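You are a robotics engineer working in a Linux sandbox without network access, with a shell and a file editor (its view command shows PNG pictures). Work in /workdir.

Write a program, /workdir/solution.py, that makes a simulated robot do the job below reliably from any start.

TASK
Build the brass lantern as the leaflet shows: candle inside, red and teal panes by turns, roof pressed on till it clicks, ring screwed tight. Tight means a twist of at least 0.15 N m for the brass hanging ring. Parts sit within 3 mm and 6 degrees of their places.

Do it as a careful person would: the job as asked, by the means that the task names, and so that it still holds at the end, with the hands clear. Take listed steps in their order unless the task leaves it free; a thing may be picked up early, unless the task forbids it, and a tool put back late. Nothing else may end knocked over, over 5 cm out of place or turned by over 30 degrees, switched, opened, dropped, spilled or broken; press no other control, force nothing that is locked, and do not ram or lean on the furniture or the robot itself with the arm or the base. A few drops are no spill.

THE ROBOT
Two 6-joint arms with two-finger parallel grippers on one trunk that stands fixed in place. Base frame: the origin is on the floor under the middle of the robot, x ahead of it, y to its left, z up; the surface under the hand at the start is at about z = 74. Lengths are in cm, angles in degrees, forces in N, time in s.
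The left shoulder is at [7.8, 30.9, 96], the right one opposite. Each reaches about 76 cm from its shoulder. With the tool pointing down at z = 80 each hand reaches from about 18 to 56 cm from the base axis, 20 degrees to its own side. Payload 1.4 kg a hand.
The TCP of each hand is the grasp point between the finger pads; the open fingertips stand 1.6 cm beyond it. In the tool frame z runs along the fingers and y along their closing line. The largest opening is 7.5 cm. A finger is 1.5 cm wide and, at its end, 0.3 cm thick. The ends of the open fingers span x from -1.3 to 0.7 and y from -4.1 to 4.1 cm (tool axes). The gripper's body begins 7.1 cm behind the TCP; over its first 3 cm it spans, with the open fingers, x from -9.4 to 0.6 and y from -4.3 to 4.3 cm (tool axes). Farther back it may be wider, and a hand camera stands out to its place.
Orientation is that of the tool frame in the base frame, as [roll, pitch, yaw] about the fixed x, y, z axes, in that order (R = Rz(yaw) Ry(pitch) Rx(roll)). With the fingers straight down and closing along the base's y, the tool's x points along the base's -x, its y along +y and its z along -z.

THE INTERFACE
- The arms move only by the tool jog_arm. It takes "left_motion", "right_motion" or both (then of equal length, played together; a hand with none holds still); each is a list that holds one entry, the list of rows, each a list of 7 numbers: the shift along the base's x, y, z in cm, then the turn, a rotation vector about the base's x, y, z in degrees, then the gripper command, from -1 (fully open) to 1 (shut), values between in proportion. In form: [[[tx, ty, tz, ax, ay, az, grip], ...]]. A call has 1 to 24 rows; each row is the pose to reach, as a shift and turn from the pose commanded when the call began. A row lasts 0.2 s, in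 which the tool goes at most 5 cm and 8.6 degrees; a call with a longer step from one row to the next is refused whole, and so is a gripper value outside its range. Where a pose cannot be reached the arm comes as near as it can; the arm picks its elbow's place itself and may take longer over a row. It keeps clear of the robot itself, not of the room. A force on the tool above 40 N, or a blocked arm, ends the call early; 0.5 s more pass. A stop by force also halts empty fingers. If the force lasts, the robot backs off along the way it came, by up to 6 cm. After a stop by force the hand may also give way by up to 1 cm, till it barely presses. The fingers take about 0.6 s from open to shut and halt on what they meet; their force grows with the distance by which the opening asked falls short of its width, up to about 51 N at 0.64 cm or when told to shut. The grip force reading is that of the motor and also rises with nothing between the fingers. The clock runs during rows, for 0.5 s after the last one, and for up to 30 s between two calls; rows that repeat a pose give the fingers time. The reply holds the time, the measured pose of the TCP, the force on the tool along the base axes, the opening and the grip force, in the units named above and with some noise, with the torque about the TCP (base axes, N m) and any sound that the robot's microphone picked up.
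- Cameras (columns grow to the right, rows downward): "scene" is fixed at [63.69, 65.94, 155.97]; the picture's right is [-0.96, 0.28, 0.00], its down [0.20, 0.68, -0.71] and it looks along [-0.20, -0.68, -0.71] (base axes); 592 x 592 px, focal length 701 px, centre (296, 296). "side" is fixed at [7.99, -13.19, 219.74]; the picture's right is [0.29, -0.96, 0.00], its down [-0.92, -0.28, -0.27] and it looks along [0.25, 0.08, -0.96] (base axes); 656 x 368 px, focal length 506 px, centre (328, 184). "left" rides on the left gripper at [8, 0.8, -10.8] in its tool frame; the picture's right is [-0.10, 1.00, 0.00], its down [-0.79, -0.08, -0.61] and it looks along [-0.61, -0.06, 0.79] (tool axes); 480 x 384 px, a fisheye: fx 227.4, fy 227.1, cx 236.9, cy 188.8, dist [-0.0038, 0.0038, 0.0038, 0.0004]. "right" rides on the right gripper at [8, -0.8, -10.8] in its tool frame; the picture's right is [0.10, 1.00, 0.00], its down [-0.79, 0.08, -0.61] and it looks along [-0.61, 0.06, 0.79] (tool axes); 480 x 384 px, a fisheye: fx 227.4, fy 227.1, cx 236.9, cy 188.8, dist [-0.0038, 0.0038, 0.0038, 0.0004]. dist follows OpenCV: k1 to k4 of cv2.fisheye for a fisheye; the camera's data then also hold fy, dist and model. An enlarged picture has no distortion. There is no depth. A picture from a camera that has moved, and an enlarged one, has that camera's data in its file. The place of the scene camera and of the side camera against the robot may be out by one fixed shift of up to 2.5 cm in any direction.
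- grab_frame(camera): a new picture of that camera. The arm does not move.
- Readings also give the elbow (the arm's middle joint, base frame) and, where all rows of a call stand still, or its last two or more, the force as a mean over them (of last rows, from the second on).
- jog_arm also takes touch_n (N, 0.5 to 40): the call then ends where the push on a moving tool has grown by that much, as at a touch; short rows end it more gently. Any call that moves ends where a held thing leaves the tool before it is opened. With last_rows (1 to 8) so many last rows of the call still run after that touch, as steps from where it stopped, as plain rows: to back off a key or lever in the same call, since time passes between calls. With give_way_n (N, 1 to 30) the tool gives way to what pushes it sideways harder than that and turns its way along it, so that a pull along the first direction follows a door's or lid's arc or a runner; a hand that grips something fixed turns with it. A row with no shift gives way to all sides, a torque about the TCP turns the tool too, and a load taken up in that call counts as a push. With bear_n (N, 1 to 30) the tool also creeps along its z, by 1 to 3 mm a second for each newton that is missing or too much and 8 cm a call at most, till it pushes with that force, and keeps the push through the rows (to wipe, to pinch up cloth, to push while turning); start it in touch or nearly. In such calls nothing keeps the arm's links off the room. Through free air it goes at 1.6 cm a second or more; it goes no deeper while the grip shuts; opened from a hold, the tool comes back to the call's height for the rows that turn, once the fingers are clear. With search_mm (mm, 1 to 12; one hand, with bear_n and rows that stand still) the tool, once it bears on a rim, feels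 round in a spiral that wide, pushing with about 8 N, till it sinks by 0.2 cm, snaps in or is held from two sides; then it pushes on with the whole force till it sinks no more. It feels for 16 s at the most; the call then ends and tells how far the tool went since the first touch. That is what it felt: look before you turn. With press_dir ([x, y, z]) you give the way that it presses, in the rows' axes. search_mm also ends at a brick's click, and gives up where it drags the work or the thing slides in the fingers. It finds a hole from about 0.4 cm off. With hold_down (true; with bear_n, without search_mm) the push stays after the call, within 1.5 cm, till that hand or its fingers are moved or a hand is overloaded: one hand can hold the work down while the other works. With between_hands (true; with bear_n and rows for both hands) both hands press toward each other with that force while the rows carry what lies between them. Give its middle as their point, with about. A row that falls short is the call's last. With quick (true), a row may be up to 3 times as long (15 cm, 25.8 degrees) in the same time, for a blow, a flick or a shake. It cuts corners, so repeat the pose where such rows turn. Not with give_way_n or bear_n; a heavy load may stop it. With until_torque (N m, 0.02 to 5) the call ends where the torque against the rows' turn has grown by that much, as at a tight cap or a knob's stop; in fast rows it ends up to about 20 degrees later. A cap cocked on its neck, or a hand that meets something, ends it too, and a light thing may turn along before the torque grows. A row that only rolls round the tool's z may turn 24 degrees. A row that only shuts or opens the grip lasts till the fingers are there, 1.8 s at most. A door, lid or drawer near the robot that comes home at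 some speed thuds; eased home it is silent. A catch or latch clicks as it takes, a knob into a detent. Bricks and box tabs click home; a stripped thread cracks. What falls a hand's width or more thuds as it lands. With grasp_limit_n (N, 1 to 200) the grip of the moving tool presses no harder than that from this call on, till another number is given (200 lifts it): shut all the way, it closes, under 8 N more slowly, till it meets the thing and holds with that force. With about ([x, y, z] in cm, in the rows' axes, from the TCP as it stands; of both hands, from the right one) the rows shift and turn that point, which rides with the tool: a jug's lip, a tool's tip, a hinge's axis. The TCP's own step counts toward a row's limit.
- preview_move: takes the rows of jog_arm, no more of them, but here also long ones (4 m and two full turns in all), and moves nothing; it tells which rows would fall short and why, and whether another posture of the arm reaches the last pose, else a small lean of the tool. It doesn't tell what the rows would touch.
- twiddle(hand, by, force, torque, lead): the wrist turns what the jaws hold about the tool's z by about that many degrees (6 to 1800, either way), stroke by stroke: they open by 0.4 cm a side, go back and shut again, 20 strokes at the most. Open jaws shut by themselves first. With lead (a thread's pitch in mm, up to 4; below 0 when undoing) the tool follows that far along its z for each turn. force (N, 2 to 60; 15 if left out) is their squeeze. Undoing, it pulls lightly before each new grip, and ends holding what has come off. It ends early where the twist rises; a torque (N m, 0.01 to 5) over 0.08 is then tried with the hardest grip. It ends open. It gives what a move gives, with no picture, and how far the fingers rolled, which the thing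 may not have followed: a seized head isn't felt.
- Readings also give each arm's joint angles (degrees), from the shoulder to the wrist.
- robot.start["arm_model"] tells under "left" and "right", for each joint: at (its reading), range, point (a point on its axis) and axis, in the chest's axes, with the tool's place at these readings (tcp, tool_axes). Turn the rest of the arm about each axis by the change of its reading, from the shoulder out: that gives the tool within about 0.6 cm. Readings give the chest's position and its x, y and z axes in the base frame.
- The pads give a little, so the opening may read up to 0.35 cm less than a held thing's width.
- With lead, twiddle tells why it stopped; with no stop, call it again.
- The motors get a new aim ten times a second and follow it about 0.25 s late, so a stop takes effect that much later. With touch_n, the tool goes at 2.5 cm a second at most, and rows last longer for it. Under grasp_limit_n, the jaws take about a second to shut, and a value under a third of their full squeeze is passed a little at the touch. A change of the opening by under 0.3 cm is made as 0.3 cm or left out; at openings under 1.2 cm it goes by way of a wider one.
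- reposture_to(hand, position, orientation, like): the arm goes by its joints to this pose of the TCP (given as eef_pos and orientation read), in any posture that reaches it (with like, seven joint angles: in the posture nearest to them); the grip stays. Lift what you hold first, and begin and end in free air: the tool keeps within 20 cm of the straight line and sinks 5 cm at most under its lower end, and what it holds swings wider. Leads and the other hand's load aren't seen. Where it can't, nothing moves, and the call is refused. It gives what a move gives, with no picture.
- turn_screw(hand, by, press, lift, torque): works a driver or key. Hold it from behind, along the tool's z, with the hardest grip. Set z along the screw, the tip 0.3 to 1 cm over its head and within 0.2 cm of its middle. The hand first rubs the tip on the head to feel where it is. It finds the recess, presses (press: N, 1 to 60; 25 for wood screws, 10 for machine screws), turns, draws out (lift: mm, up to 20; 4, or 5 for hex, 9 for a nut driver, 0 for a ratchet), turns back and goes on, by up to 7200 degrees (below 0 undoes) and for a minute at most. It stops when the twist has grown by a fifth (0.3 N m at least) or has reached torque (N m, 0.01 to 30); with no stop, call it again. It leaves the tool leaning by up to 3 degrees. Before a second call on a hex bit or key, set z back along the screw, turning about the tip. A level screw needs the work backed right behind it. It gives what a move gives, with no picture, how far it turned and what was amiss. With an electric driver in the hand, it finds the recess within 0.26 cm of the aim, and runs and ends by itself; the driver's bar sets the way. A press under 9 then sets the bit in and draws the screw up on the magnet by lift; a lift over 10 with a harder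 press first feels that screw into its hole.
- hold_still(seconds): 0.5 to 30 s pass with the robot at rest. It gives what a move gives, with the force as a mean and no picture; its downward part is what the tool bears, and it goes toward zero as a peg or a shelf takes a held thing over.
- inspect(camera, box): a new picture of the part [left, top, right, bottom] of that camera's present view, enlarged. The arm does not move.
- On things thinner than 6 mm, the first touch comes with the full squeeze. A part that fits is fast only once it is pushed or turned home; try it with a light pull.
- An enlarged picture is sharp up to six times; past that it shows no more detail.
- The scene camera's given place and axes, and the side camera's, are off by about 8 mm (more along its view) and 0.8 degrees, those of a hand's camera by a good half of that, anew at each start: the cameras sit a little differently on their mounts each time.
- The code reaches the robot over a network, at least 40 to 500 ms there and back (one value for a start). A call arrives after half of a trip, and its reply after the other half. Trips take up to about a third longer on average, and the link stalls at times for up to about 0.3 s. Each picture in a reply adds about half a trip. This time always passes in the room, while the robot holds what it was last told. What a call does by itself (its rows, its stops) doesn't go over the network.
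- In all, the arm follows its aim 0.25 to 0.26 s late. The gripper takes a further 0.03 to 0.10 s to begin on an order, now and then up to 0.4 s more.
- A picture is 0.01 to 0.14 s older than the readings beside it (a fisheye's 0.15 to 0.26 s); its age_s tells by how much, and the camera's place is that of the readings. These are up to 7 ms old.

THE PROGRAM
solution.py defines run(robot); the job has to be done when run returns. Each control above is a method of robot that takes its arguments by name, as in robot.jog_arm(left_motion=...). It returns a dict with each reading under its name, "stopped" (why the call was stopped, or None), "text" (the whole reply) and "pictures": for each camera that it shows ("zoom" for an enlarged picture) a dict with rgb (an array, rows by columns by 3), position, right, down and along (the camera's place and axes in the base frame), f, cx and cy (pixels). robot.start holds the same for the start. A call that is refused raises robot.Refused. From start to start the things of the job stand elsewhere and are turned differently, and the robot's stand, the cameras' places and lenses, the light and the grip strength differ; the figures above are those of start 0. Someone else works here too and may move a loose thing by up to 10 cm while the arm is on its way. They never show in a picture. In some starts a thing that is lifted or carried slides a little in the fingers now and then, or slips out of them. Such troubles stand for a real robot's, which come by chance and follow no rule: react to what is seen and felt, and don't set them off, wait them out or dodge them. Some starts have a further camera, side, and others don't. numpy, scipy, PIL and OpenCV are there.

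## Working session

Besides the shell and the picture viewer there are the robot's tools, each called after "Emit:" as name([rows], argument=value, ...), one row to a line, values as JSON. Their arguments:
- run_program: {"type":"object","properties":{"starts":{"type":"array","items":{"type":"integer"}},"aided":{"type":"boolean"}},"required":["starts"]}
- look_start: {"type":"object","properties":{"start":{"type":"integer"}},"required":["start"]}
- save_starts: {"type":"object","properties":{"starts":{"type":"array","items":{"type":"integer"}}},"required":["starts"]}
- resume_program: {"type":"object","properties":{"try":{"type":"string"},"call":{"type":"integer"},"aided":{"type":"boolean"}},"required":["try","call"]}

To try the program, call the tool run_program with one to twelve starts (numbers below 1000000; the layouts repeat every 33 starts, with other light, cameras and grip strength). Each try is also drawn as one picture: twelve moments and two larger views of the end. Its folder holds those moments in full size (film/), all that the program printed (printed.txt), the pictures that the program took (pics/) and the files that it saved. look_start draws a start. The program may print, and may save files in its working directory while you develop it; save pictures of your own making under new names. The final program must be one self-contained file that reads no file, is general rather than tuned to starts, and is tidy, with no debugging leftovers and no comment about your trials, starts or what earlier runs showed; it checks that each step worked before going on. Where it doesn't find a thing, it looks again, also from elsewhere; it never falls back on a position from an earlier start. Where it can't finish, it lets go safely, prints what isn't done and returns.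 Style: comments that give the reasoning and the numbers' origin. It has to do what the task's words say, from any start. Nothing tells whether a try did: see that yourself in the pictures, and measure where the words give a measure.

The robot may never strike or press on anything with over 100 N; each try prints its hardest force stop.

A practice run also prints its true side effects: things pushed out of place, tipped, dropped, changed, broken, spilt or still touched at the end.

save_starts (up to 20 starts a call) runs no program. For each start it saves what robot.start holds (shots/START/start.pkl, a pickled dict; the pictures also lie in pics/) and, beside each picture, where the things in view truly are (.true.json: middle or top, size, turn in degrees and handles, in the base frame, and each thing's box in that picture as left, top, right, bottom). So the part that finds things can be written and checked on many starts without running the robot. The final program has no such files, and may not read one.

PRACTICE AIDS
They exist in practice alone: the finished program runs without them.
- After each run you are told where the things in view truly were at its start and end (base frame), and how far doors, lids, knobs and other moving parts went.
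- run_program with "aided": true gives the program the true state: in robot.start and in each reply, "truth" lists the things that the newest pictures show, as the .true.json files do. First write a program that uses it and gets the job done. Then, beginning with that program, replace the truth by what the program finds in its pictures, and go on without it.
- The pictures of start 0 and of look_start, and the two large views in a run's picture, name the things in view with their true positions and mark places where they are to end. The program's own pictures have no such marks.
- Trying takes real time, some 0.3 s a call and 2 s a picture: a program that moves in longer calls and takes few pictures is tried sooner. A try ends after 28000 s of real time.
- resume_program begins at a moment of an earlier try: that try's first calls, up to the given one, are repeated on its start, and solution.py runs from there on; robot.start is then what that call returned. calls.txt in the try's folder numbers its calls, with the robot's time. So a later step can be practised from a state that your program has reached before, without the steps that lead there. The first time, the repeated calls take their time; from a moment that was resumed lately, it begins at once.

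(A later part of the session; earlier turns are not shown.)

```bash
cd /workdir && cat src/5_arm.py src/4_world.py
```

```text
# ------------------------------------------------------------------------------------------------------ motion

STIFFNESS = np.array([80.0, 80, 80, 10, 10, 10])  # N m per radian, from the joints' lag under a known push


class Stopped(Trouble):
    """The robot ended a move early: it met something, or what it held left the fingers."""


def read_pose(reply, hand):
    return pose(reply[hand + "_eef_pos"],
                Rotation.from_euler("xyz", reply[hand + "_orientation"], degrees=True).as_matrix())


def hand_balls(opening):
    """Spheres (x, y, z, radius) in the tool's frame round camera, its bracket, wrist, fingers and palm."""
    y = opening / 2
    balls = [(8, 0, -10.8, 2.4), (3.5, 0, -12, 1.3), (-4.4, 0, -12, 3.6), (-4.4, 0, -19, 5.5)]
    for s in (-1, 1):
        balls += [(0, s * (y + 0.1), 0.8, 0.8), (-1.1, s * (y + 0.3), -1.5, 1.5), (-1, s * (y + 1.2), -4.5, 1.7),
                  (-4.5, s * (y + 1.2), -4.8, 1.7), (-8.4, s * (y + 1.3), -6.8, 1.7), (-1.2, s * 4, -7.8, 2),
                  (-7.6, s * 4, -7.8, 2)]
    return np.array(balls, float)


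def balls_at(balls, poses):
    return np.concatenate([np.c_[apply(T, balls[:, :3]), balls[:, 3]] for T in poses])


def least_gap(balls, cylinders):
    aside = norm(balls[:, None, :2] - cylinders[:, :2], axis=2) - cylinders[:, 2]
    above = balls[:, None, 2] - cylinders[:, 3]
    return (np.where((aside > 0) & (above > 0), np.hypot(aside, above), np.maximum(aside, above)) - balls[:, 3:]).min()


class Arm:
    """One arm. Public poses are true ones; the survey converts them to what the motors must read."""

    def __init__(self, robot, hand, survey):
        self.robot, self.hand, self.survey = robot, hand, survey
        self.command = read_pose(robot.start, hand)
        self.grip = -1.0
        self.load = None  # what the fingers hold; its T is its pose in the tool's frame
        self.heard = ""
        self.note(robot.start)

    def note(self, reply):
        self.q = inverse(self.hand, read_pose(reply, self.hand))[0]
        self.opening = reply[self.hand + "_opening"]
        self.force = np.array(reply[self.hand + "_force"])
        self.torque = np.array(reply[self.hand + "_ft_torque"])
        self.heard += reply["text"]

    def tool(self):
        return self.survey.tool(self.hand, self.q)

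    def joints(self, T):
        q, room = self.survey.joints(self.hand, T)
        if room < -1:
            raise Trouble("a place is out of the %s arm's reach" % self.hand)
        return q

    def room(self, *poses):
        return min(self.survey.joints(self.hand, T)[1] for T in poses)

    def lag(self):
        """How far each joint trails its command: friction, load and whatever the tool presses on."""
        return inverse(self.hand, self.command)[0] - self.q

    def yields(self, force, q=None):
        """How far the joints must be commanded ahead for the tool to press with force (N)."""
        q = self.q if q is None else q
        shifts = np.array([(forward(self.hand, q + d) - forward(self.hand, q))[:3, 3] for d in 0.01 * np.eye(6)])
        return np.degrees(np.degrees(shifts) @ force / STIFFNESS)  # cm per hundredth of a degree are m per degree

    def heading_to(self, T):
        return bearing(T[:3, 3] - shoulder(self.hand))

    def row(self, T):
        turn = rotvec(T[:3, :3] @ self.command[:3, :3].T)
        return [*map(float, T[:3, 3] - self.command[:3, 3]), *map(float, turn), self.grip]

    def can_follow(self, path):
        """Whether the robot would let the arm through a list of joint angles. Rows wrap round at half a turn."""
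        rows = (self.row(forward(self.hand, q)) for q in path[::-(len(path) // 24 + 1)][::-1])
        rows = list(itertools.takewhile(lambda row: norm(row[3:6]) < 160, rows))
        return "fall short" not in self.robot.preview_move(**{self.hand + "_motion": [rows]})["text"]

    def play(self, path, pace=4.5, **options):
        """Commands a list of joint angles, a row each.

        Steps over a row's 5 cm and 8.6 degrees are split, and so are those over pace degrees at a joint: near full
        stretch a small shift throws the elbow about.
        """
        poses, last = [], self.command
        for q in np.clip(path, JOINT_MIN, JOINT_MAX):
            step, swing = offset(last, forward(self.hand, q)), np.abs(q - inverse(self.hand, last)[0]).max()
            parts = int(max(norm(step[:3]) / 4.8, norm(step[3:]) / 8.0, swing / pace)) + 1
            poses += [nudge(last, step * k / parts) for k in range(1, parts + 1)]
            last = poses[-1]
        while poses:
            rows = []
            for row in map(self.row, poses[:24]):
                if rows and norm(np.subtract(row, rows[-1])[3:6]) > 8.5:
                    break
                rows.append(row)
            try:
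                reply = self.robot.jog_arm(**{self.hand + "_motion": [rows]}, **options)
            except self.robot.Refused as refusal:
                raise Trouble(str(refusal)) from refusal
            self.note(reply)
            if reply["stopped"] or "out of reach" in reply["text"]:
                self.command = read_pose(reply, self.hand)
                raise Stopped(reply["stopped"] or "the %s arm fell short" % self.hand)
            self.command, poses = poses[len(rows) - 1], poses[len(rows):]

    def sweep(self, waypoints):
        """Through joint-space waypoints with an eased start and end."""
        speed = 3.0 if self.load else 4.0  # cm a row at the most
        points = np.array([self.q + self.lag(), *waypoints])
        steps = [offset(forward(self.hand, a), forward(self.hand, b)) for a, b in zip(points, points[1:])]
        marks = np.cumsum([0] + [max(norm(d[:3]), norm(d[3:]) / 1.9, 0.01) for d in steps])
        eased = (1 - np.cos(np.linspace(0, np.pi, int(marks[-1] / speed * np.pi / 2) + 3)[1:])) / 2
        self.play([[np.interp(t * marks[-1], marks, joint) for joint in points.T] for t in [*eased, 1, 1]], pace=10)

    def follow(self, poses, lead=0.0, **options):
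        """Through poses, a row each, with the joints commanded ahead by lead."""
        self.play([self.joints(T) + lead for T in poses], **options)

    def glide(self, T, speed=1.0, lead=None, rows=1):
        """In a straight line to T at speed (cm a row). The joints' present lag is kept, or fades into lead."""
        start, lag = self.tool(), self.lag()
        step, lead = offset(start, T), lag if lead is None else lead
        rows += int(max(norm(step[:3]), norm(step[3:]) / 4) / speed)
        shares = [k / rows for k in range(1, rows + 1)] + [1]
        self.play([self.joints(nudge(start, step * s)) + (1 - s) * lag + s * lead for s in shares])

    def settle(self, T, within, point=(0, 0, 0), tries=5):
        """Adds what the soft joints fall short by until point (tool frame) is where pose T would have it."""
        for _ in range(tries):
            miss = (apply(T, point) - apply(self.tool(), point)) * [1, 1, 0.6]  # height matters less
            if norm(miss) < within and norm(offset(T, self.tool())[3:]) < 0.8:
                return
            lead = self.lag() - 0.2 * (self.joints(T) - self.q)
            self.follow([T, T], np.clip(lead, -4, 4))

    def ease_down(self, T, point):
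        """Down to T, with point (tool frame) within a millimetre of its line.

        When the arm turns from rising to sinking, friction lets its joints start one after another, which throws
        the tool aside by up to 3 mm. So it gets on its line early, and rather stays a little low than rises again.
        """
        self.glide(up(0.8) @ T, 0.5)
        self.glide(up(0.15) @ T, 0.3)
        for _ in range(7):
            miss = apply(self.tool(), point) - apply(T, point)
            if norm(miss[:2]) < 0.09 and abs(miss[2]) < 0.25 and norm(offset(T, self.tool())[3:]) < 0.8:
                return
            self.settle(up(np.clip(miss[2], -0.15, 0)) @ T, 0, tries=1)

    def descend(self, T, within):
        """Slowly down to T with open fingers, without pressing on if they land on something."""
        self.glide(up(0.15) @ T, 0.7)
        if norm(offset(T, self.tool())[:3]) > 1.1:
            raise Stopped("the %s hand met something" % self.hand)
        self.settle(T, within)

    def twist(self, point, angle, push, **options):
        """Turns the tool about the vertical through point, while it pushes down with push (N)."""
        angles = [*np.linspace(0, angle, int(abs(angle) / 4.2) + 2), angle]
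        path = [self.joints(pose(point) @ spin(a) @ pose(-point) @ self.tool()) for a in angles]
        self.play([q + self.yields([0, 0, -push], q) for q in path], **options)

    def open_to(self, width):
        grip = float(np.clip(1 - 2 * width / 7.5, -1, 1))
        if abs(grip - self.grip) > 0.1:
            self.grip = grip
            self.play([self.q + self.lag()])

    def shut(self, force):
        self.grip = 1.0
        with suppress(Stopped):  # a part that shifts as the pads meet it can pass for lost; the opening will tell
            self.play([self.q + self.lag()] * 3, grasp_limit_n=force)

    def holds(self, widths):
        """The pads give, so the opening reads a little less than the width."""
        return any(-0.45 < self.opening - width < 0.25 for width in widths)

    def let_go(self, by):
        """Eases any push first, so that the hand doesn't spring aside as the fingers open."""
        self.load = None
        with suppress(Stopped):
            self.glide(self.tool(), lead=0.0)
        self.open_to(self.opening + by)

    def balls(self):
        """Spheres (x, y, z, radius) in the tool's frame that enclose the hand and its load."""
        if not self.load:
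            return hand_balls(self.opening)
        corners = apply(self.load.T, SHAPES[self.load.name].outermost())
        return np.r_[hand_balls(self.opening), [(*p, 0.3) for p in corners]]

    def with_motor(self, balls, poses):
        """Spheres of the tool's frame at all of poses, and one round the wrist's motor, which doesn't roll along."""
        unrolled = (T @ pose(WRIST) @ spin(-SIDE[self.hand] * inverse(self.hand, T)[0][5]) for T in poses)
        return np.r_[balls_at(balls, poses), balls_at(np.array([[-7, 0, 0, 4.4]]), unrolled)]


# ------------------------------------------------------------------------------------------------- calibration

# How far things may be off, one standard deviation each. A hand: its six joints' zeros, its camera's mount
# (shift, turn) and its shoulder's place. A fixed camera: shift and turn. After the robot's description.
HAND_DOUBT = [1.2, 0.8, 0.8, 4, 2, 2] + [0.45, 0.45, 0.7, 0.4, 0.4, 0.4] + [1.6, 0.6, 0.6]
FIXED_DOUBT = [1.5, 1.5, 2, 0.8, 0.8, 0.8]
SCATTER = np.diag(np.square([0.05] * 3 + [0.1] * 3))  # what play in the joints leaves of a calibrated camera's pose


def droop(q):
    """How far the links bend under their own weight beyond what the motors read (measured with the hand cameras)."""
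    upper, fore, hand = np.sin(np.radians(np.cumsum(q[1:4]) - [0, FOREARM_CRANK, 0]))
    return np.array([0, 0.32 * upper + 0.19 * fore + 0.07 * hand, 0.19 * fore + 0.07 * hand, 0.46 * hand,
                     0.16 * np.cos(np.radians(q[4])), 0])


def covariance(fit, is_round=False):
    """Of a fitted pose, as a nudge; a round thing's facets say nothing about its turn."""
    return inv(fit.info + 1e-3 * np.eye(6)) + np.diag([0, 0, 0, 0, 0, 1e6 * is_round])


class Survey:
    """Least squares over all sightings for the errors of arms and cameras and the places of things on the table."""

    def __init__(self, mounts):
        self.mounts = mounts  # nominal camera poses: in the tool's frame for the hands, else in the base frame
        self.doubt = {camera: np.array(HAND_DOUBT if camera in SIDE else FIXED_DOUBT) for camera in mounts}
        self.prior = {camera: 0 * doubt for camera, doubt in self.doubt.items()}
        self.value = dict(self.prior)
        self.current, self.sightings = {}, []

    def tool(self, hand, q, errors=None):
        """Where the tool truly is when the joints read q."""
        errors = self.value[hand] if errors is None else errors
        return pose(errors[12:]) @ forward(hand, q + errors[:6] + droop(q))

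    def joints(self, hand, T):
        """The readings that truly put the tool at T, and the room left: cm of stretch, or a cm per 5 degrees."""
        errors = self.value[hand]
        true, stretch = inverse(hand, pose(-errors[12:]) @ T)
        q = true - errors[:6]
        q = q - droop(q - droop(q))
        # The robot keeps camera and wrist ahead of its trunk, or above it and off the shoulder, as previews tell.
        eye, wrist = apply(forward(hand, q), [self.mounts[hand][:3, 3], WRIST])
        body = min(max(2 * (eye[0] - 19.7), min(eye[2] - 92, norm((eye - shoulder(hand))[:2]) - 10.5)),
                   max(2 * (wrist[0] - 19.7), wrist[2] - 93))
        return q, min(stretch, body, np.minimum(q - JOINT_MIN, JOINT_MAX - q).min() / 5)

    def mount(self, hand, errors=None):
        return nudge(self.mounts[hand], (self.value[hand] if errors is None else errors)[6:12])

    def camera(self, camera, q, errors=None):
        if camera in SIDE:
            return self.tool(camera, q, errors) @ self.mount(camera, errors)
        return nudge(self.mounts[camera], self.value[camera] if errors is None else errors)

    def joints_in(self, view):
        return inverse(view.camera, view.read_pose @ inv(self.mounts[view.camera]))[0] if view.camera in SIDE else None

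    def camera_of(self, view):
        return self.camera(view.camera, self.joints_in(view))

    def place(self, name):
        return standing(*self.value[self.current[name]])

    def put(self, name, T):
        """The thing may have moved: its earlier sightings now only serve the calibration."""
        key = self.current[name] = (name, len(self.value))
        self.prior[key] = self.value[key] = np.array([T[0, 3], T[1, 3], yaw_of(T)])
        self.doubt[key] = np.array([5.0, 5, 20])

    def add(self, view, name, fit):
        """Takes in a sighting of a thing, or with no name of the camera's own fingers."""
        lever = carried(fit.T)
        spread = covariance(fit, PERIOD.get(name) == 0) + lever @ SCATTER @ lever.T
        self.sightings.append(SimpleNamespace(camera=view.camera, q=self.joints_in(view), key=self.current.get(name),
                                              T=fit.T, scale=inv(np.linalg.cholesky(spread)), J=None))
        for _ in range(3):
            self.improve()

    def miss(self, s, values):
        errors = values[:len(self.doubt[s.camera])]
        if s.key is None:
            return s.scale @ offset(s.T, inv(self.mount(s.camera, errors)))
        return s.scale @ offset(s.T, inv(self.camera(s.camera, s.q, errors)) @ standing(*values[-3:]))

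    def improve(self):
        """One Gauss-Newton step. Once the errors are roughly known, sightings that disagree count for less."""
        stops = np.cumsum([len(v) for v in self.value.values()])
        index = {key: np.arange(stop - len(v), stop) for (key, v), stop in zip(self.value.items(), stops)}
        x, prior, doubt = (np.concatenate([d[key] for key in index]) for d in (self.value, self.prior, self.doubt))
        A, b = np.diag(doubt ** -2.0), (prior - x) / doubt ** 2
        for s in self.sightings:
            i = np.r_[index[s.camera], index.get(s.key, [])].astype(int)
            miss = self.miss(s, x[i])
            settled = self.count(s.camera) > 6
            if s.J is None or not settled:
                s.J = np.array([self.miss(s, x[i] + d) - miss for d in 1e-3 * np.eye(len(i))]).T * 1e3
            weight = min(1.0, 5 / (norm(miss) + 1e-9)) if settled else 1.0
            A[np.ix_(i, i)] += weight * s.J.T @ s.J
            b[i] -= weight * s.J.T @ miss
        x = x + np.linalg.solve(A, b)
        self.value = {key: x[i] for key, i in index.items()}

    def count(self, camera):
        return sum(s.camera == camera and s.key is not None for s in self.sightings)
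```

```bash
cd /workdir && cat src/1_geometry.py src/2_shapes.py; cat dev/off.py; cat mk.sh final.sh; ls; ls runs | tail -30
```

```text
"""Builds the brass lantern: candle, red panes, teal panes, roof, bead, hanging ring.

The fits are about a millimetre wide, while the arms' readings are off by degrees. So each part is located by
laying a model of its edges over enlarged pictures, the same sightings calibrate arms and cameras, and a held part
is brought to its seat by what a picture of both shows. Lengths are in cm, angles in degrees, poses 4x4 matrices.
"""
import itertools
from contextlib import suppress
from types import SimpleNamespace

import cv2
import numpy as np
from numpy.linalg import inv, norm
from scipy.spatial import ConvexHull
from scipy.spatial.transform import Rotation

TABLE = 74.0  # height of the table, from the robot's description; calibration takes up what it is off by


class Trouble(Exception):
    """A step can't be done."""


# ---------------------------------------------------------------------------------------------------- geometry

def rot(vector):
    return cv2.Rodrigues(np.radians(np.asarray(vector, float)))[0]


def rotvec(R):
    return np.degrees(Rotation.from_matrix(R).as_rotvec())


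def pose(p=(0, 0, 0), R=np.eye(3)):
    T = np.eye(4)
    T[:3, :3], T[:3, 3] = R, p
    return T


def spin(angle):
    return pose(R=rot([0, 0, angle]))


def up(height):
    return pose([0, 0, height])


def standing(x, y, yaw=0.0):
    return pose([x, y, TABLE]) @ spin(yaw)


def apply(T, points):
    return np.asarray(points, float) @ T[:3, :3].T + T[:3, 3]


def nudge(T, d):
    """T shifted by d[:3] and turned by d[3:], in its own axes."""
    return T @ pose(d[:3], rot(d[3:]))


def offset(A, B):
    """The nudge that takes A to B."""
    D = inv(A) @ B
    return np.r_[D[:3, 3], rotvec(D[:3, :3])]


def carried(T):
    """The matrix that turns a small nudge of a frame into the nudge of what is fixed at T in that frame."""
    R = T[:3, :3].T
    return np.block([[R, R @ np.radians(np.cross(np.eye(3), T[:3, 3]).T)], [np.zeros((3, 3)), R]])


def unit(v):
    return v / (norm(v, axis=-1, keepdims=True) + 1e-12)


def bearing(v):
    return np.degrees(np.arctan2(v[1], v[0]))


def yaw_of(T):
    return bearing(T[:3, 0])


def lean_of(T):
    return np.degrees(np.arccos(np.clip(T[2, 2], -1, 1)))


def wrap(angle, period=360):
    return (angle + period / 2) % period - period / 2


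def ramp(x, zero, one):
    return np.clip((x - zero) / (one - zero), 0, 1)


# -------------------------------------------------------------------------------------------------- kinematics
# Link lengths and joint ranges are those of robot.start["arm_model"], without its fixed third joint.

SIDE = {"left": -1, "right": 1}
UPPER_ARM, FOREARM, FOREARM_CRANK = 26.4, np.hypot(24.5, 6.0), np.degrees(np.arctan2(6.0, 24.5))
JOINT_MIN = np.array([-148.0, -88, 2, -88, 2, -118])
JOINT_MAX = np.array([173.0, 118, 165, 88, 178, 118])
LEVEL_TOOL = np.array([[0, 0, 1.0], [0, 1, 0], [-1, 0, 0]])
WRIST = (-4.4, 0, -16.63)  # where the last two axes meet, in the tool's frame


def shoulder(hand):
    return np.array([6.0, -30.0 * SIDE[hand], 96.0])


def forward(hand, q):
    s = SIDE[hand]
    R = rot([0, 0, s * q[0]])
    p = shoulder(hand) + R @ [2, 0, 0]
    for turn, link in (([0, q[1], 0], [0, 0, UPPER_ARM]), ([0, q[2] - 90, 0], [24.5, 0, 6]),
                       ([0, q[3], 0], [7.4, 0, 0]), ([0, 0, s * (90 - q[4])], [16.63, 0, 0]),
                       ([s * q[5], 0, 0], [0, 0, -4.4])):
        R = R @ rot(turn)
        p = p + R @ link
    return pose(p, R @ LEVEL_TOOL)


def inverse(hand, T):
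    """The joint angles for tool pose T with the elbow up, and how much farther the arm could stretch."""
    s = SIDE[hand]
    wrist = apply(T, WRIST) - shoulder(hand)
    R = rot([0, 0, -bearing(wrist)]) @ T[:3, :3] @ LEVEL_TOOL.T
    pitch, roll = np.arctan2(-R[2, 0], R[0, 0]), np.arctan2(-R[1, 2], R[1, 1])
    swing = np.arcsin(np.clip(R[1, 0], -1, 1))
    out, high = norm(wrist[:2]) - 2 - 7.4 * np.cos(pitch), wrist[2] + 7.4 * np.sin(pitch)
    span = np.hypot(out, high)
    bend = np.arccos(np.clip((span ** 2 - UPPER_ARM ** 2 - FOREARM ** 2) / (2 * UPPER_ARM * FOREARM), -1, 1))
    lift = np.arctan2(out, high) - np.arctan2(FOREARM * np.sin(bend), UPPER_ARM + FOREARM * np.cos(bend))
    lift, bend, pitch, swing, roll = np.degrees([lift, bend, pitch, swing, roll])
    elbow = bend + FOREARM_CRANK
    return (np.array([s * bearing(wrist), lift, elbow, pitch - lift - elbow + 90, 90 - s * swing, s * roll]),
            UPPER_ARM + FOREARM - span)


def heading_of(T):
    """Of a tool whose closing line is level."""
    return bearing(T[:3, 1]) - 90


def tool_at(p, heading, tilt):
    """The tool at p with its closing line level and its fingers raised by tilt from straight down, toward heading."""
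    return pose(p, rot([0, 0, heading]) @ rot([0, 90 - tilt, 0]) @ LEVEL_TOOL)


# ------------------------------------------------------------------------------------------------------ shapes
# Sizes were measured on enlarged pictures of the kit. Each part's origin is the middle of its foot.

BRASS, RED, TEAL, WAX, WOOD, BLACK, GLOSSY_RED = range(7)


class Shape:
    """Edges, each with the normals of its two faces and its paint, and the triangles that can hide things."""

    def __init__(self, ends, normals, paint, triangles):
        self.ends, self.normals, self.paint, self.triangles = ends, normals, paint, triangles

    def __add__(self, other):
        return Shape(*map(np.concatenate, zip(vars(self).values(), vars(other).values())))

    def at(self, T):
        return Shape(apply(T, self.ends), self.normals @ T[:3, :3].T, self.paint, apply(T, self.triangles))

    def corners(self):
        return self.ends.reshape(-1, 3)

    def outermost(self):
        """Up to forty corners of its convex hull."""
        hull = self.corners()[ConvexHull(self.corners()).vertices]
        return hull[::len(hull) // 40 + 1]

    def middle(self):
        return np.array([0, 0, self.corners()[:, 2].max() / 2])

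    def upended(self):
        """The pose that stands it on its head in the same place."""
        return pose(2 * self.middle(), rot([180, 0, 0]))

    def radius(self):
        return norm(self.corners() - self.middle(), axis=1).max()


def loft(rings, paint, caps=True, convex=True):
    """The skin over a stack of counter-clockwise rings of points."""
    n, k = np.shape(rings)[:2]
    V = np.reshape(rings, (-1, 3)).astype(float)
    faces = [[i * k + j, i * k + (j + 1) % k, (i + 1) * k + (j + 1) % k, (i + 1) * k + j]
             for i in range(n - 1) for j in range(k)]
    lids = [list(range(k))[::-1], list(range((n - 1) * k, n * k))] if caps else []
    sides = {}
    for face in faces + lids:
        normal = unit(np.cross(V[face], np.roll(V[face], -1, 0)).sum(0))
        for a, b in zip(face, face[1:] + face[:1]):
            sides.setdefault((min(a, b), max(a, b)), []).append(normal)
    sides = {edge: normals for edge, normals in sides.items() if len(normals) == 2}
    triangles = [[f[0], a, b] for f in faces + (lids if convex else []) for a, b in zip(f[1:], f[2:])]
    return Shape(V[np.array(list(sides))], np.array(list(sides.values())), np.full(len(sides), paint), V[triangles])


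def lathe(profile, corners, paint, caps=True):
    """A round or many-sided body from (radius, height) pairs."""
    a = np.arange(corners) * 2 * np.pi / corners
    return loft([np.c_[r * np.cos(a), r * np.sin(a), np.full(corners, z)] for r, z in profile], paint, caps)


def block(low, high, paint):
    (x0, y0, z0), (x1, y1, z1) = low, high
    return loft([[(x0, y0, z), (x1, y0, z), (x1, y1, z), (x0, y1, z)] for z in (z0, z1)], paint)


FLOOR, POST_TOP = 1.8, 11.3  # heights in the frame
PANE_RADIUS = 5.8  # from the frame's axis to the middle of a groove
PANE_WIDTH, PANE_HEIGHT = 5.4, 9.3
NECK_TOP, STUD_TOP = 7.6, 10.7  # heights on the roof
BEAD_HEIGHT = 2.4
EYE_HEIGHT = 3.2  # middle of the hanging ring's loop


def frame_shape():
    def section(groove, z):
        half = [(0.51, -2.25), (groove, -2.25), (groove, -2.78), (-groove, -2.78), (-groove, -2.25), (-0.51, -2.25)]
        half = apply(spin(30), [(PANE_RADIUS + x, y, z) for x, y in half])
        outer, inner = (PANE_RADIUS + np.array([0.51, -0.51])) / np.cos(np.pi / 6)
        return [(outer, 0, z), *half, (inner, 0, z), *(half[::-1] * [1, -1, 1])]

    post = loft([section(0.205, FLOOR), section(0.205, 11.0), section(0.345, POST_TOP)], BRASS, convex=False)
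    base = lathe([(8.31, 0), (8.31, 0.5), (7.62, FLOOR)], 6, BRASS)
    cup = lathe([(2.76, FLOOR), (2.76, 2.7), (2.51, 2.7), (2.25, FLOOR)], 24, BRASS, caps=False)
    return sum((post.at(spin(60 * k)) for k in range(6)), base + cup)


def bead_shape():
    a = np.linspace(-1, 1, 7) * np.arcsin(1.2 / 1.61)
    belly = zip(1.675 * np.cos(a), 1.2 + 1.61 * np.sin(a))
    bore = [(0.56, BEAD_HEIGHT), (0.44, 2.28), (0.44, 0.12), (0.56, 0)]
    return lathe([*bore[2:], *belly, *bore[:3]], 24, GLOSSY_RED, caps=False)


def ring_shape():
    a = np.radians(np.arange(12) * 30)
    wire = np.c_[1.5 + 0.345 * np.cos(a), 0.345 * np.sin(a), 0 * a]
    loop = loft([wire @ rot([0, 90 - 30 * k, 0]).T + [0, 0, EYE_HEIGHT] for k in range(13)], BRASS, caps=False)
    return lathe([(1.1, 0), (1.1, 1.2), (0.7, 1.6)], 24, BRASS) + loop


def rack_shape():
    rails = (block((row + x, -12, 0.8), (row + x + 0.76, 12, 2.2), WOOD) for row in (-5, 5) for x in (-1, 0.24))
    return sum(rails, block((-7.5, -12, 0), (7.5, 12, 0.8), WOOD))


def fingers_shape(opening):
    """In the tool's frame. Per level: near and far edge along x, inner and outer face along y, and z."""
    levels = ((0.64, -6.14, 0.29, 2.2, -4.8), (0.7, -2.9, 0.04, 0.71, -1.2), (0.62, -0.67, -0.02, 0.25, 1.37))
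    rings = np.array([[(far, inner, z), (near, inner, z), (0.5, outer, z), (far, outer, z)]
                      for near, far, inner, outer, z in levels]) + [0, opening / 2, 0]
    return loft(rings, BLACK, caps=False) + loft(rings[:, ::-1] * [1, -1, 1], BLACK, caps=False)


PALM = block((-9.4, -6.2, -12), (0.7, 6.2, -4.8), BLACK)
SHAPES = {
    "frame": frame_shape(),
    "candle": (lathe([(2.21, 0), (2.21, 6.3), (2.0, 6.5)], 24, WAX)
               + lathe([(0.37, 6.5), (0.5, 7.0), (0.09, 8.5)], 14, WOOD)),
    "roof": (lathe([(7.85, 0), (7.85, 1.2), (5.77, 1.26), (5.77, 2.8), (4.61, 4.09), (3.0, 5.0), (1.5, 5.5),
                    (1.5, NECK_TOP)], 6, BRASS)
             + lathe([(0.395, NECK_TOP), (0.395, 10.53), (0.29, STUD_TOP)], 16, BRASS)),
    "bead": bead_shape(),
    "ring": ring_shape(),
    "rack": rack_shape(),
    "red pane": block((-0.15, -PANE_WIDTH / 2, 0), (0.15, PANE_WIDTH / 2, PANE_HEIGHT), RED),
    "teal pane": block((-0.15, -PANE_WIDTH / 2, 0), (0.15, PANE_WIDTH / 2, PANE_HEIGHT), TEAL),
}
# The turn about its axis after which a thing looks the same; 0 for round things.
PERIOD = {"frame": 60, "roof": 60, "candle": 0, "bead": 0, "ring": 180, "rack": 360, "red pane": 180, "teal pane": 180}
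# Upright cylinders (x, y, radius, top) that enclose a thing, for keeping the hands clear of it.
BULK = {"frame": [(0, 0, 8.3, FLOOR), (0, 0, 7.3, POST_TOP)], "candle": [(0, 0, 2.2, 6.5), (0, 0, 0.5, 8.6)],
        "roof": [(0, 0, 7.85, 1.3), (0, 0, 5.8, 3.4), (0, 0, 4, 5.2), (0, 0, 1.5, NECK_TOP), (0, 0, 0.4, STUD_TOP)],
        "bead": [(0, 0, 1.7, BEAD_HEIGHT)], "ring": [(0, 0, 1.9, 5.1)],
        "rack": [(x, y, 5, 2.2) for x in (-4, 4) for y in (-8, 0, 8)],
        "red pane": [(0, y, 1, PANE_HEIGHT) for y in (-1.8, 0, 1.8)]}
BULK["teal pane"] = BULK["red pane"]
HUE = {"red pane": RED, "bead": RED, "teal pane": TEAL, "candle": WAX}  # all else looks more or less like brass


import sys,pickle,json,glob,os
sys.path.insert(0,'/workdir/dev')
os.system('cd /workdir; cat src/[1-9]*.py > dev/lib.py; echo "\ndef dbg(*a): print(*a) if VERB else None\nVERB=0" >> dev/lib.py')
import lib
from lib import *
np.set_printoptions(precision=2,suppress=True,linewidth=200)
def job(t,n):
    J,S,A=pickle.load(open('/workdir/runs/%s/snap/%d.pkl'%(t,n),'rb'))
    j=Job.__new__(Job); vars(j).update(J); j.robot=None; j.survey=Survey.__new__(Survey); vars(j.survey).update(S); j.arms={}
    for h in A:
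        a=j.arms[h]=Arm.__new__(Arm); vars(a).update(A[h]); a.robot=None; a.survey=j.survey
    return j
def pic(f):
    p=json.load(open(f[:-3]+'json')); p['rgb']=cv2.imread(f)[...,::-1].copy(); return p
lib._draw=lambda *a:None
def modern(j):
    j.litter=getattr(j,'litter',[])
    for s in j.todo:
        for k,v in dict(astray=None,fastened=False,entries=0,failed_grips=[]).items(): vars(s).setdefault(k,v)
    return j
def retable(j):
    feet = np.concatenate([apply(T, SHAPES[name].corners())[:, :2] for name, T in j.things()])
    j.table = ConvexHull(np.r_[feet, np.minimum(feet, [feet[:, 0].min() + 1.5, np.inf])]).equations
def picmap(t):
    st,rec=pickle.load(open('/workdir/runs/%s/rec.pkl'%t,'rb'))
    calls=[i+1 for i,(k,kw,o) in enumerate(rec) if k in('grab_frame','inspect')]
    fs=sorted([f for f in glob.glob('/workdir/runs/%s/pics/*.png'%t) if '/000_' not in f],key=lambda f:int(os.path.basename(f).split('_')[0]))
    assert len(fs)==len(calls),(len(fs),len(calls))
    return dict(zip(calls,fs))
#!/bin/bash
# mk.sh [extra files] : development build
cd /workdir; cat src/[1-9]*.py "$@" dev/debug.py > solution.py; python3 -m py_compile solution.py
#!/bin/bash
cd /workdir; cat src/[1-9]*.py | grep -v '^ *dbg(' > solution.py; python3 -m py_compile solution.py; grep -c 'dbg\|_draw' solution.py; wc -l solution.py
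__pycache__
dev
ed.py
final.sh
mk.sh
mont.py
pics
py.sh
rs.sh
runs
shots
solution.py
src
start0
022_start36
022_start38
022_start44
022_start48
022_start49
022_start50
023_start66
023_start67
023_start68
023_start70
023_start71
023_start72
023_start73
023_start74
023_start75
023_start76
023_start78
023_start81
024_start20
024_start21
024_start22
024_start23
024_start24
024_start25
024_start26
024_start27
024_start28
024_start29
024_start30
024_start31
```

```bash
cd /workdir && ls runs/024_start23 runs/024_start23/film | head -40; ls shots; ls shots/3 shots/3/pics; cat shots/3/pics/*scene.true.json | head -c 2500; cat dev/debug.py; cat ed.py
```

```text
runs/024_start23:
calls.txt
film
film.png
pics
printed.txt
solution.py

runs/024_start23/film:
00_0s.png
01_17s.png
02_42s.png
03_64s.png
04_91s.png
05_116s.png
06_159s.png
07_201s.png
08_253s.png
09_315s.png
10_385s.png
11_460s.png
0
1
10
11
12
13
14
15
16
17
18
19
2
3
4
5
6
7
8
9
shots/3:
pics
start.pkl

shots/3/pics:
000_left.json
000_left.png
000_left.true.json
000_right.json
000_right.png
000_right.true.json
000_scene.json
000_scene.png
000_scene.true.json
000_side.json
000_side.png
000_side.true.json
{"time_s": 0.0, "things": [{"name": "brass lantern frame", "centre": [58.7, 2.6, 79.6], "size": [16.6, 14.4, 11.3], "yaw": 70.0, "tilt": 0, "foot_top_z": [74.0, 85.3], "box": [139, 266, 226, 367]}, {"name": "short battery candle", "centre": [40.2, -14.4, 78.3], "size": [4.4, 4.4, 8.6], "yaw": -14.0, "tilt": 0, "foot_top_z": [74.0, 82.6], "box": [241, 220, 263, 254]}, {"name": "red glass pane", "centre": [36.2, 37.6, 79.4], "size": [5.4, 0.3, 9.3], "yaw": -86.0, "tilt": 0, "foot_top_z": [74.8, 84.1], "box": [354, 422, 377, 471]}, {"name": "teal glass pane", "centre": [46.2, 38.4, 79.4], "size": [5.4, 0.3, 9.3], "yaw":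 -86.0, "tilt": 0, "foot_top_z": [74.8, 84.1], "box": [300, 447, 317, 497]}, {"name": "red glass pane", "centre": [36.8, 29.6, 79.4], "size": [5.4, 0.3, 9.3], "yaw": -86.0, "tilt": 0, "foot_top_z": [74.8, 84.1], "box": [333, 379, 353, 429]}, {"name": "teal glass pane", "centre": [46.8, 30.4, 79.4], "size": [5.4, 0.3, 9.3], "yaw": -86.0, "tilt": 0, "foot_top_z": [74.8, 84.1], "box": [280, 402, 295, 452]}, {"name": "red glass pane", "centre": [37.5, 21.7, 79.4], "size": [5.4, 0.3, 9.3], "yaw": -86.0, "tilt": 0, "foot_top_z": [74.8, 84.1], "box": [315, 341, 331, 390]}, {"name": "teal glass pane", "centre": [47.4, 22.4, 79.4], "size": [5.4, 0.3, 9.3], "yaw": -86.0, "tilt": 0, "foot_top_z": [74.8, 84.1], "box": [262, 361, 277, 411]}, {"name": "red glass bead", "centre": [35.4, -23.5, 75.2], "size": [3.4, 3.2, 2.4], "yaw": 148.0, "tilt": 0, "foot_top_z": [74.0, 76.4], "box": [255, 204, 269, 218]}, {"name": "brass lantern roof", "centre": [57.8, -22.7, 79.3], "size": [15.7, 13.6, 10.7], "yaw": 50.0, "tilt": 0, "foot_top_z": [74.0, 84.7], "box": [133, 205, 204, 264]}, {"name": "brass hanging ring", "centre": [38.2, -46.6, 76.6], "size": [3.9, 2.1, 5.1], "yaw": 71.0, "tilt": 0, "foot_top_z": [74.0, 79.1], "box": [222, 140, 231, 160]}, {"name": "pane rack", "centre": [41.8, 30.0, 75.1], "size": [24.0, 15.0, 2.2], "yaw": -86.0, "tilt": 0, "foot_top_z": [74.0, 76.2], "box": [251, 356, 385, 512]}]}
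# ======== development harness ========
import time as _time, pickle as _pickle, traceback as _tb, os as _os
np.set_printoptions(precision=2,suppress=True,linewidth=200)
_log=open('log.txt','w'); _os.makedirs('fit',exist_ok=True); _os.makedirs('dump',exist_ok=True)
class _R:
    n=0; t=0; truth={}
    def __init__(s,r): s.r=r; s.start=r.start; s.Refused=r.Refused; s.rec=[]; _R.me=s; s.tr(r.start)
    def tr(s,o):
        if o.get('truth'): _R.last=o['truth']
        for t in o.get('truth') or []: _R.truth[t['name']]=t
    def __getattr__(s,k):
        def f(**kw):
            _snap(); _R.n+=1
            o=getattr(s.r,k)(**kw); _R.t=o.get('time_s',_R.t); s.tr(o)
            s.rec.append((k,kw,{**o,'pictures':{c:{a:b for a,b in p.items() if a!='rgb'} for c,p in o['pictures'].items()}}))
            extra=[l for l in o['text'].split('\n') if k in('jog_arm','hold_still','twiddle','preview_move') and not l.startswith(('every row','left_','right_','time_s','chest','stops so far','left joints allow','right joints allow'))]
            if extra: dbg('!!',k,extra)
            return o
        return f
def dbg(*a): print('[%d %.0fs]'%(_R.n,_R.t),*[round(float(x),2) if isinstance(x,(float,np.floating)) else x for x in a],file=_log,flush=True)
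_vi=View.__init__
def _vinit(s,*a): _vi(s,*a); s.n=_R.n; s.best={}; s.args=a
View.__init__=_vinit
def _draw(s,shape,f):
    key=len(shape.ends)
    if True:
        s.best[key]=(f.quality,s.outline(shape,f.T,5,True))
        im=cv2.resize(s.rgb,None,fx=1.5,fy=1.5,interpolation=cv2.INTER_CUBIC)
        for q,o in s.best.values():
            for u,out in zip(o.pixels,o.outer): cv2.circle(im,tuple(np.rint(((u+.5)*1.5-.5)*16).astype(int).tolist()),14,(0,255,0) if out else (0,200,255),-1,cv2.LINE_AA,4)
        if s.camera in SIDE: im=np.ascontiguousarray(im[::-1,::-1])
        cv2.putText(im,'%d %s '%(s.n,s.camera)+' '.join('%.2f'%q for q,o in s.best.values()),(5,28),0,1,(255,255,0),2)
        cv2.imwrite('fit/%04d.jpg'%s.n,im[...,::-1],[1,80])
    return f
_fit=View.fit
def _vfit(s,shape,guesses,spread,reach):
    f=_fit(s,shape,guesses,spread,reach); _draw(s,shape,f)
    _pickle.dump((s.args,s.blockers.astype('f4'),vars(shape),guesses,spread,reach,vars(f)),open('dump/%04d_%d.pkl'%(s.n,len(shape.ends)),'wb'))
    return f
View.fit=_vfit
_TN={'frame':'brass lantern frame','roof':'brass lantern roof','candle':'short battery candle','bead':'red glass bead','ring':'brass hanging ring','rack':'pane rack'}
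_add=Survey.add
def _sadd(s,view,name,fit):
    _add(s,view,name,fit); g=s.sightings[-1]
    m=norm(s.miss(g,np.r_[s.value[g.camera],s.value.get(g.key,[])]))
    t=_R.truth.get(_TN.get(name)); e=''
    if t: v=s.value[g.key]; e=np.r_[v[:2]-t['centre'][:2],wrap(v[2]-t['yaw']-90*(name=='rack'),PERIOD[name] or 1e-3)]
    dbg('  seen',view.camera,name,'q',fit.quality,'miss',m,s.value.get(g.key,''),e)
Survey.add=_sadd
def _trace(cls,name):
    f=getattr(cls,name)
    def g(s,*a,**k):
        d=[getattr(x,'hand',x) for x in a if isinstance(x,(str,int,float,Arm))]
        if name!='sight': dbg('>',name,*d)
        try: r=f(s,*a,**k)
        except Trouble as e: dbg('TROUBLE in',name,e); raise
        if r is False: dbg('  FALSE',name,*d)
        return r
    setattr(cls,name,g)
for _n in ('sight','find'): _trace(Bench,_n)
for _n in globals().get('TRACE',()):
    if hasattr(Job,_n): _trace(Job,_n)
_seek=Handler.seek
def _hseek(s,step):
    dbg('> seek',step.name,step.astray)
    try: P=_seek(s,step)
    finally:
        n=_TN.get(step.name) or step.name.replace(' ',' glass ')
        ts=sorted([t for t in getattr(_R,'last',[]) if t['name']==n] or [t for t in _R.truth.values() if t['name']==n],key=lambda t:norm(t['centre']-step.astray)+100*(t['tilt']<3))
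        if ts: dbg(' TRUTH',ts[0]['centre'],ts[0]['tilt'],ts[0]['yaw'])
    dbg(' SOUGHT',step.astray,lean_of(P),P[:3,2],P[:3,1]); return P
Handler.seek=_hseek
_JOB=[]
_ji=Job.__init__
def _jinit(s,robot):
    _ji(s,robot); _JOB.append(s)
Job.__init__=_jinit
_os.makedirs('snap',exist_ok=True)
def _snap():
    if not _JOB: return
    j=_JOB[0]; cut=lambda o,*k:{a:b for a,b in vars(o).items() if a not in k}
    pics={c:{**p,'rgb':np.broadcast_to(np.uint8(0),p['rgb'].shape[:2]+(0,)).copy()} for c,p in j.pictures.items()}
    _pickle.dump(({**cut(j,'robot','survey','arms'),'pictures':pics},vars(j.survey),{h:cut(a,'robot','survey') for h,a in j.arms.items()}),open('snap/%d.pkl'%_R.n,'wb'))
def restore(robot,blob):
    import base64,zlib
    J,S,A=_pickle.loads(zlib.decompress(base64.b64decode(blob)))
    j=Job.__new__(Job); vars(j).update(J); j.robot=robot; j.survey=Survey.__new__(Survey); vars(j.survey).update(S); j.arms={}
    for h in A:
        a=j.arms[h]=Arm.__new__(Arm); vars(a).update(A[h]); a.robot=robot; a.survey=j.survey
    _JOB.append(j); return j
_run=run
def run(robot):
    r=_R(robot); t=_time.time(); c=_time.process_time()
    try: _run(r)
    except Exception: dbg(_tb.format_exc()); print(_tb.format_exc()[-120:])
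    dbg('real',_time.time()-t,'cpu',_time.process_time()-c)
    _pickle.dump((robot.start,r.rec),open('rec.pkl','wb'))
def sub(f,*pairs):
    import glob
    p,=glob.glob('/workdir/src/%s*.py'%f) if isinstance(f,int) else [f]; s=open(p).read()
    for a,b in zip(pairs[::2],pairs[1::2]):
        assert s.count(a)==1,(s.count(a),a)
        s=s.replace(a,b)
    open(p,'w').write(s)
def between(n,a,b,new):
    import glob
    p,=glob.glob('/workdir/src/%d*.py'%n); s=open(p).read()
    assert s.count(a)==1,(s.count(a),a)
    i=s.index(a); j=s.index(b,i) if b else len(s)
    open(p,'w').write(s[:i]+new+s[j:])
```

Emit:
save_starts(starts=[20,21,22,23,24,25,26,27,28,29,30,31])

```text
shots/20: start.pkl, pics/000_scene.true.json, pics/000_right.true.json, pics/000_left.true.json, pics/000_side.true.json
shots/21: start.pkl, pics/000_scene.true.json, pics/000_right.true.json, pics/000_left.true.json, pics/000_side.true.json
shots/22: start.pkl, pics/000_scene.true.json, pics/000_right.true.json, pics/000_left.true.json, pics/000_side.true.json
shots/23: start.pkl, pics/000_scene.true.json, pics/000_right.true.json, pics/000_left.true.json, pics/000_side.true.json
shots/24: start.pkl, pics/000_scene.true.json, pics/000_right.true.json, pics/000_left.true.json, pics/000_side.true.json
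shots/25: start.pkl, pics/000_scene.true.json, pics/000_right.true.json, pics/000_left.true.json, pics/000_side.true.json
shots/26: start.pkl, pics/000_scene.true.json, pics/000_right.true.json, pics/000_left.true.json, pics/000_side.true.json
shots/27: start.pkl, pics/000_scene.true.json, pics/000_right.true.json, pics/000_left.true.json, pics/000_side.true.json
shots/28: start.pkl, pics/000_scene.true.json, pics/000_right.true.json, pics/000_left.true.json, pics/000_side.true.json
shots/29: start.pkl, pics/000_scene.true.json, pics/000_right.true.json, pics/000_left.true.json, pics/000_side.true.json
shots/30: start.pkl, pics/000_scene.true.json, pics/000_right.true.json, pics/000_left.true.json, pics/000_side.true.json
shots/31: start.pkl, pics/000_scene.true.json, pics/000_right.true.json, pics/000_left.true.json, pics/000_side.true.json
```

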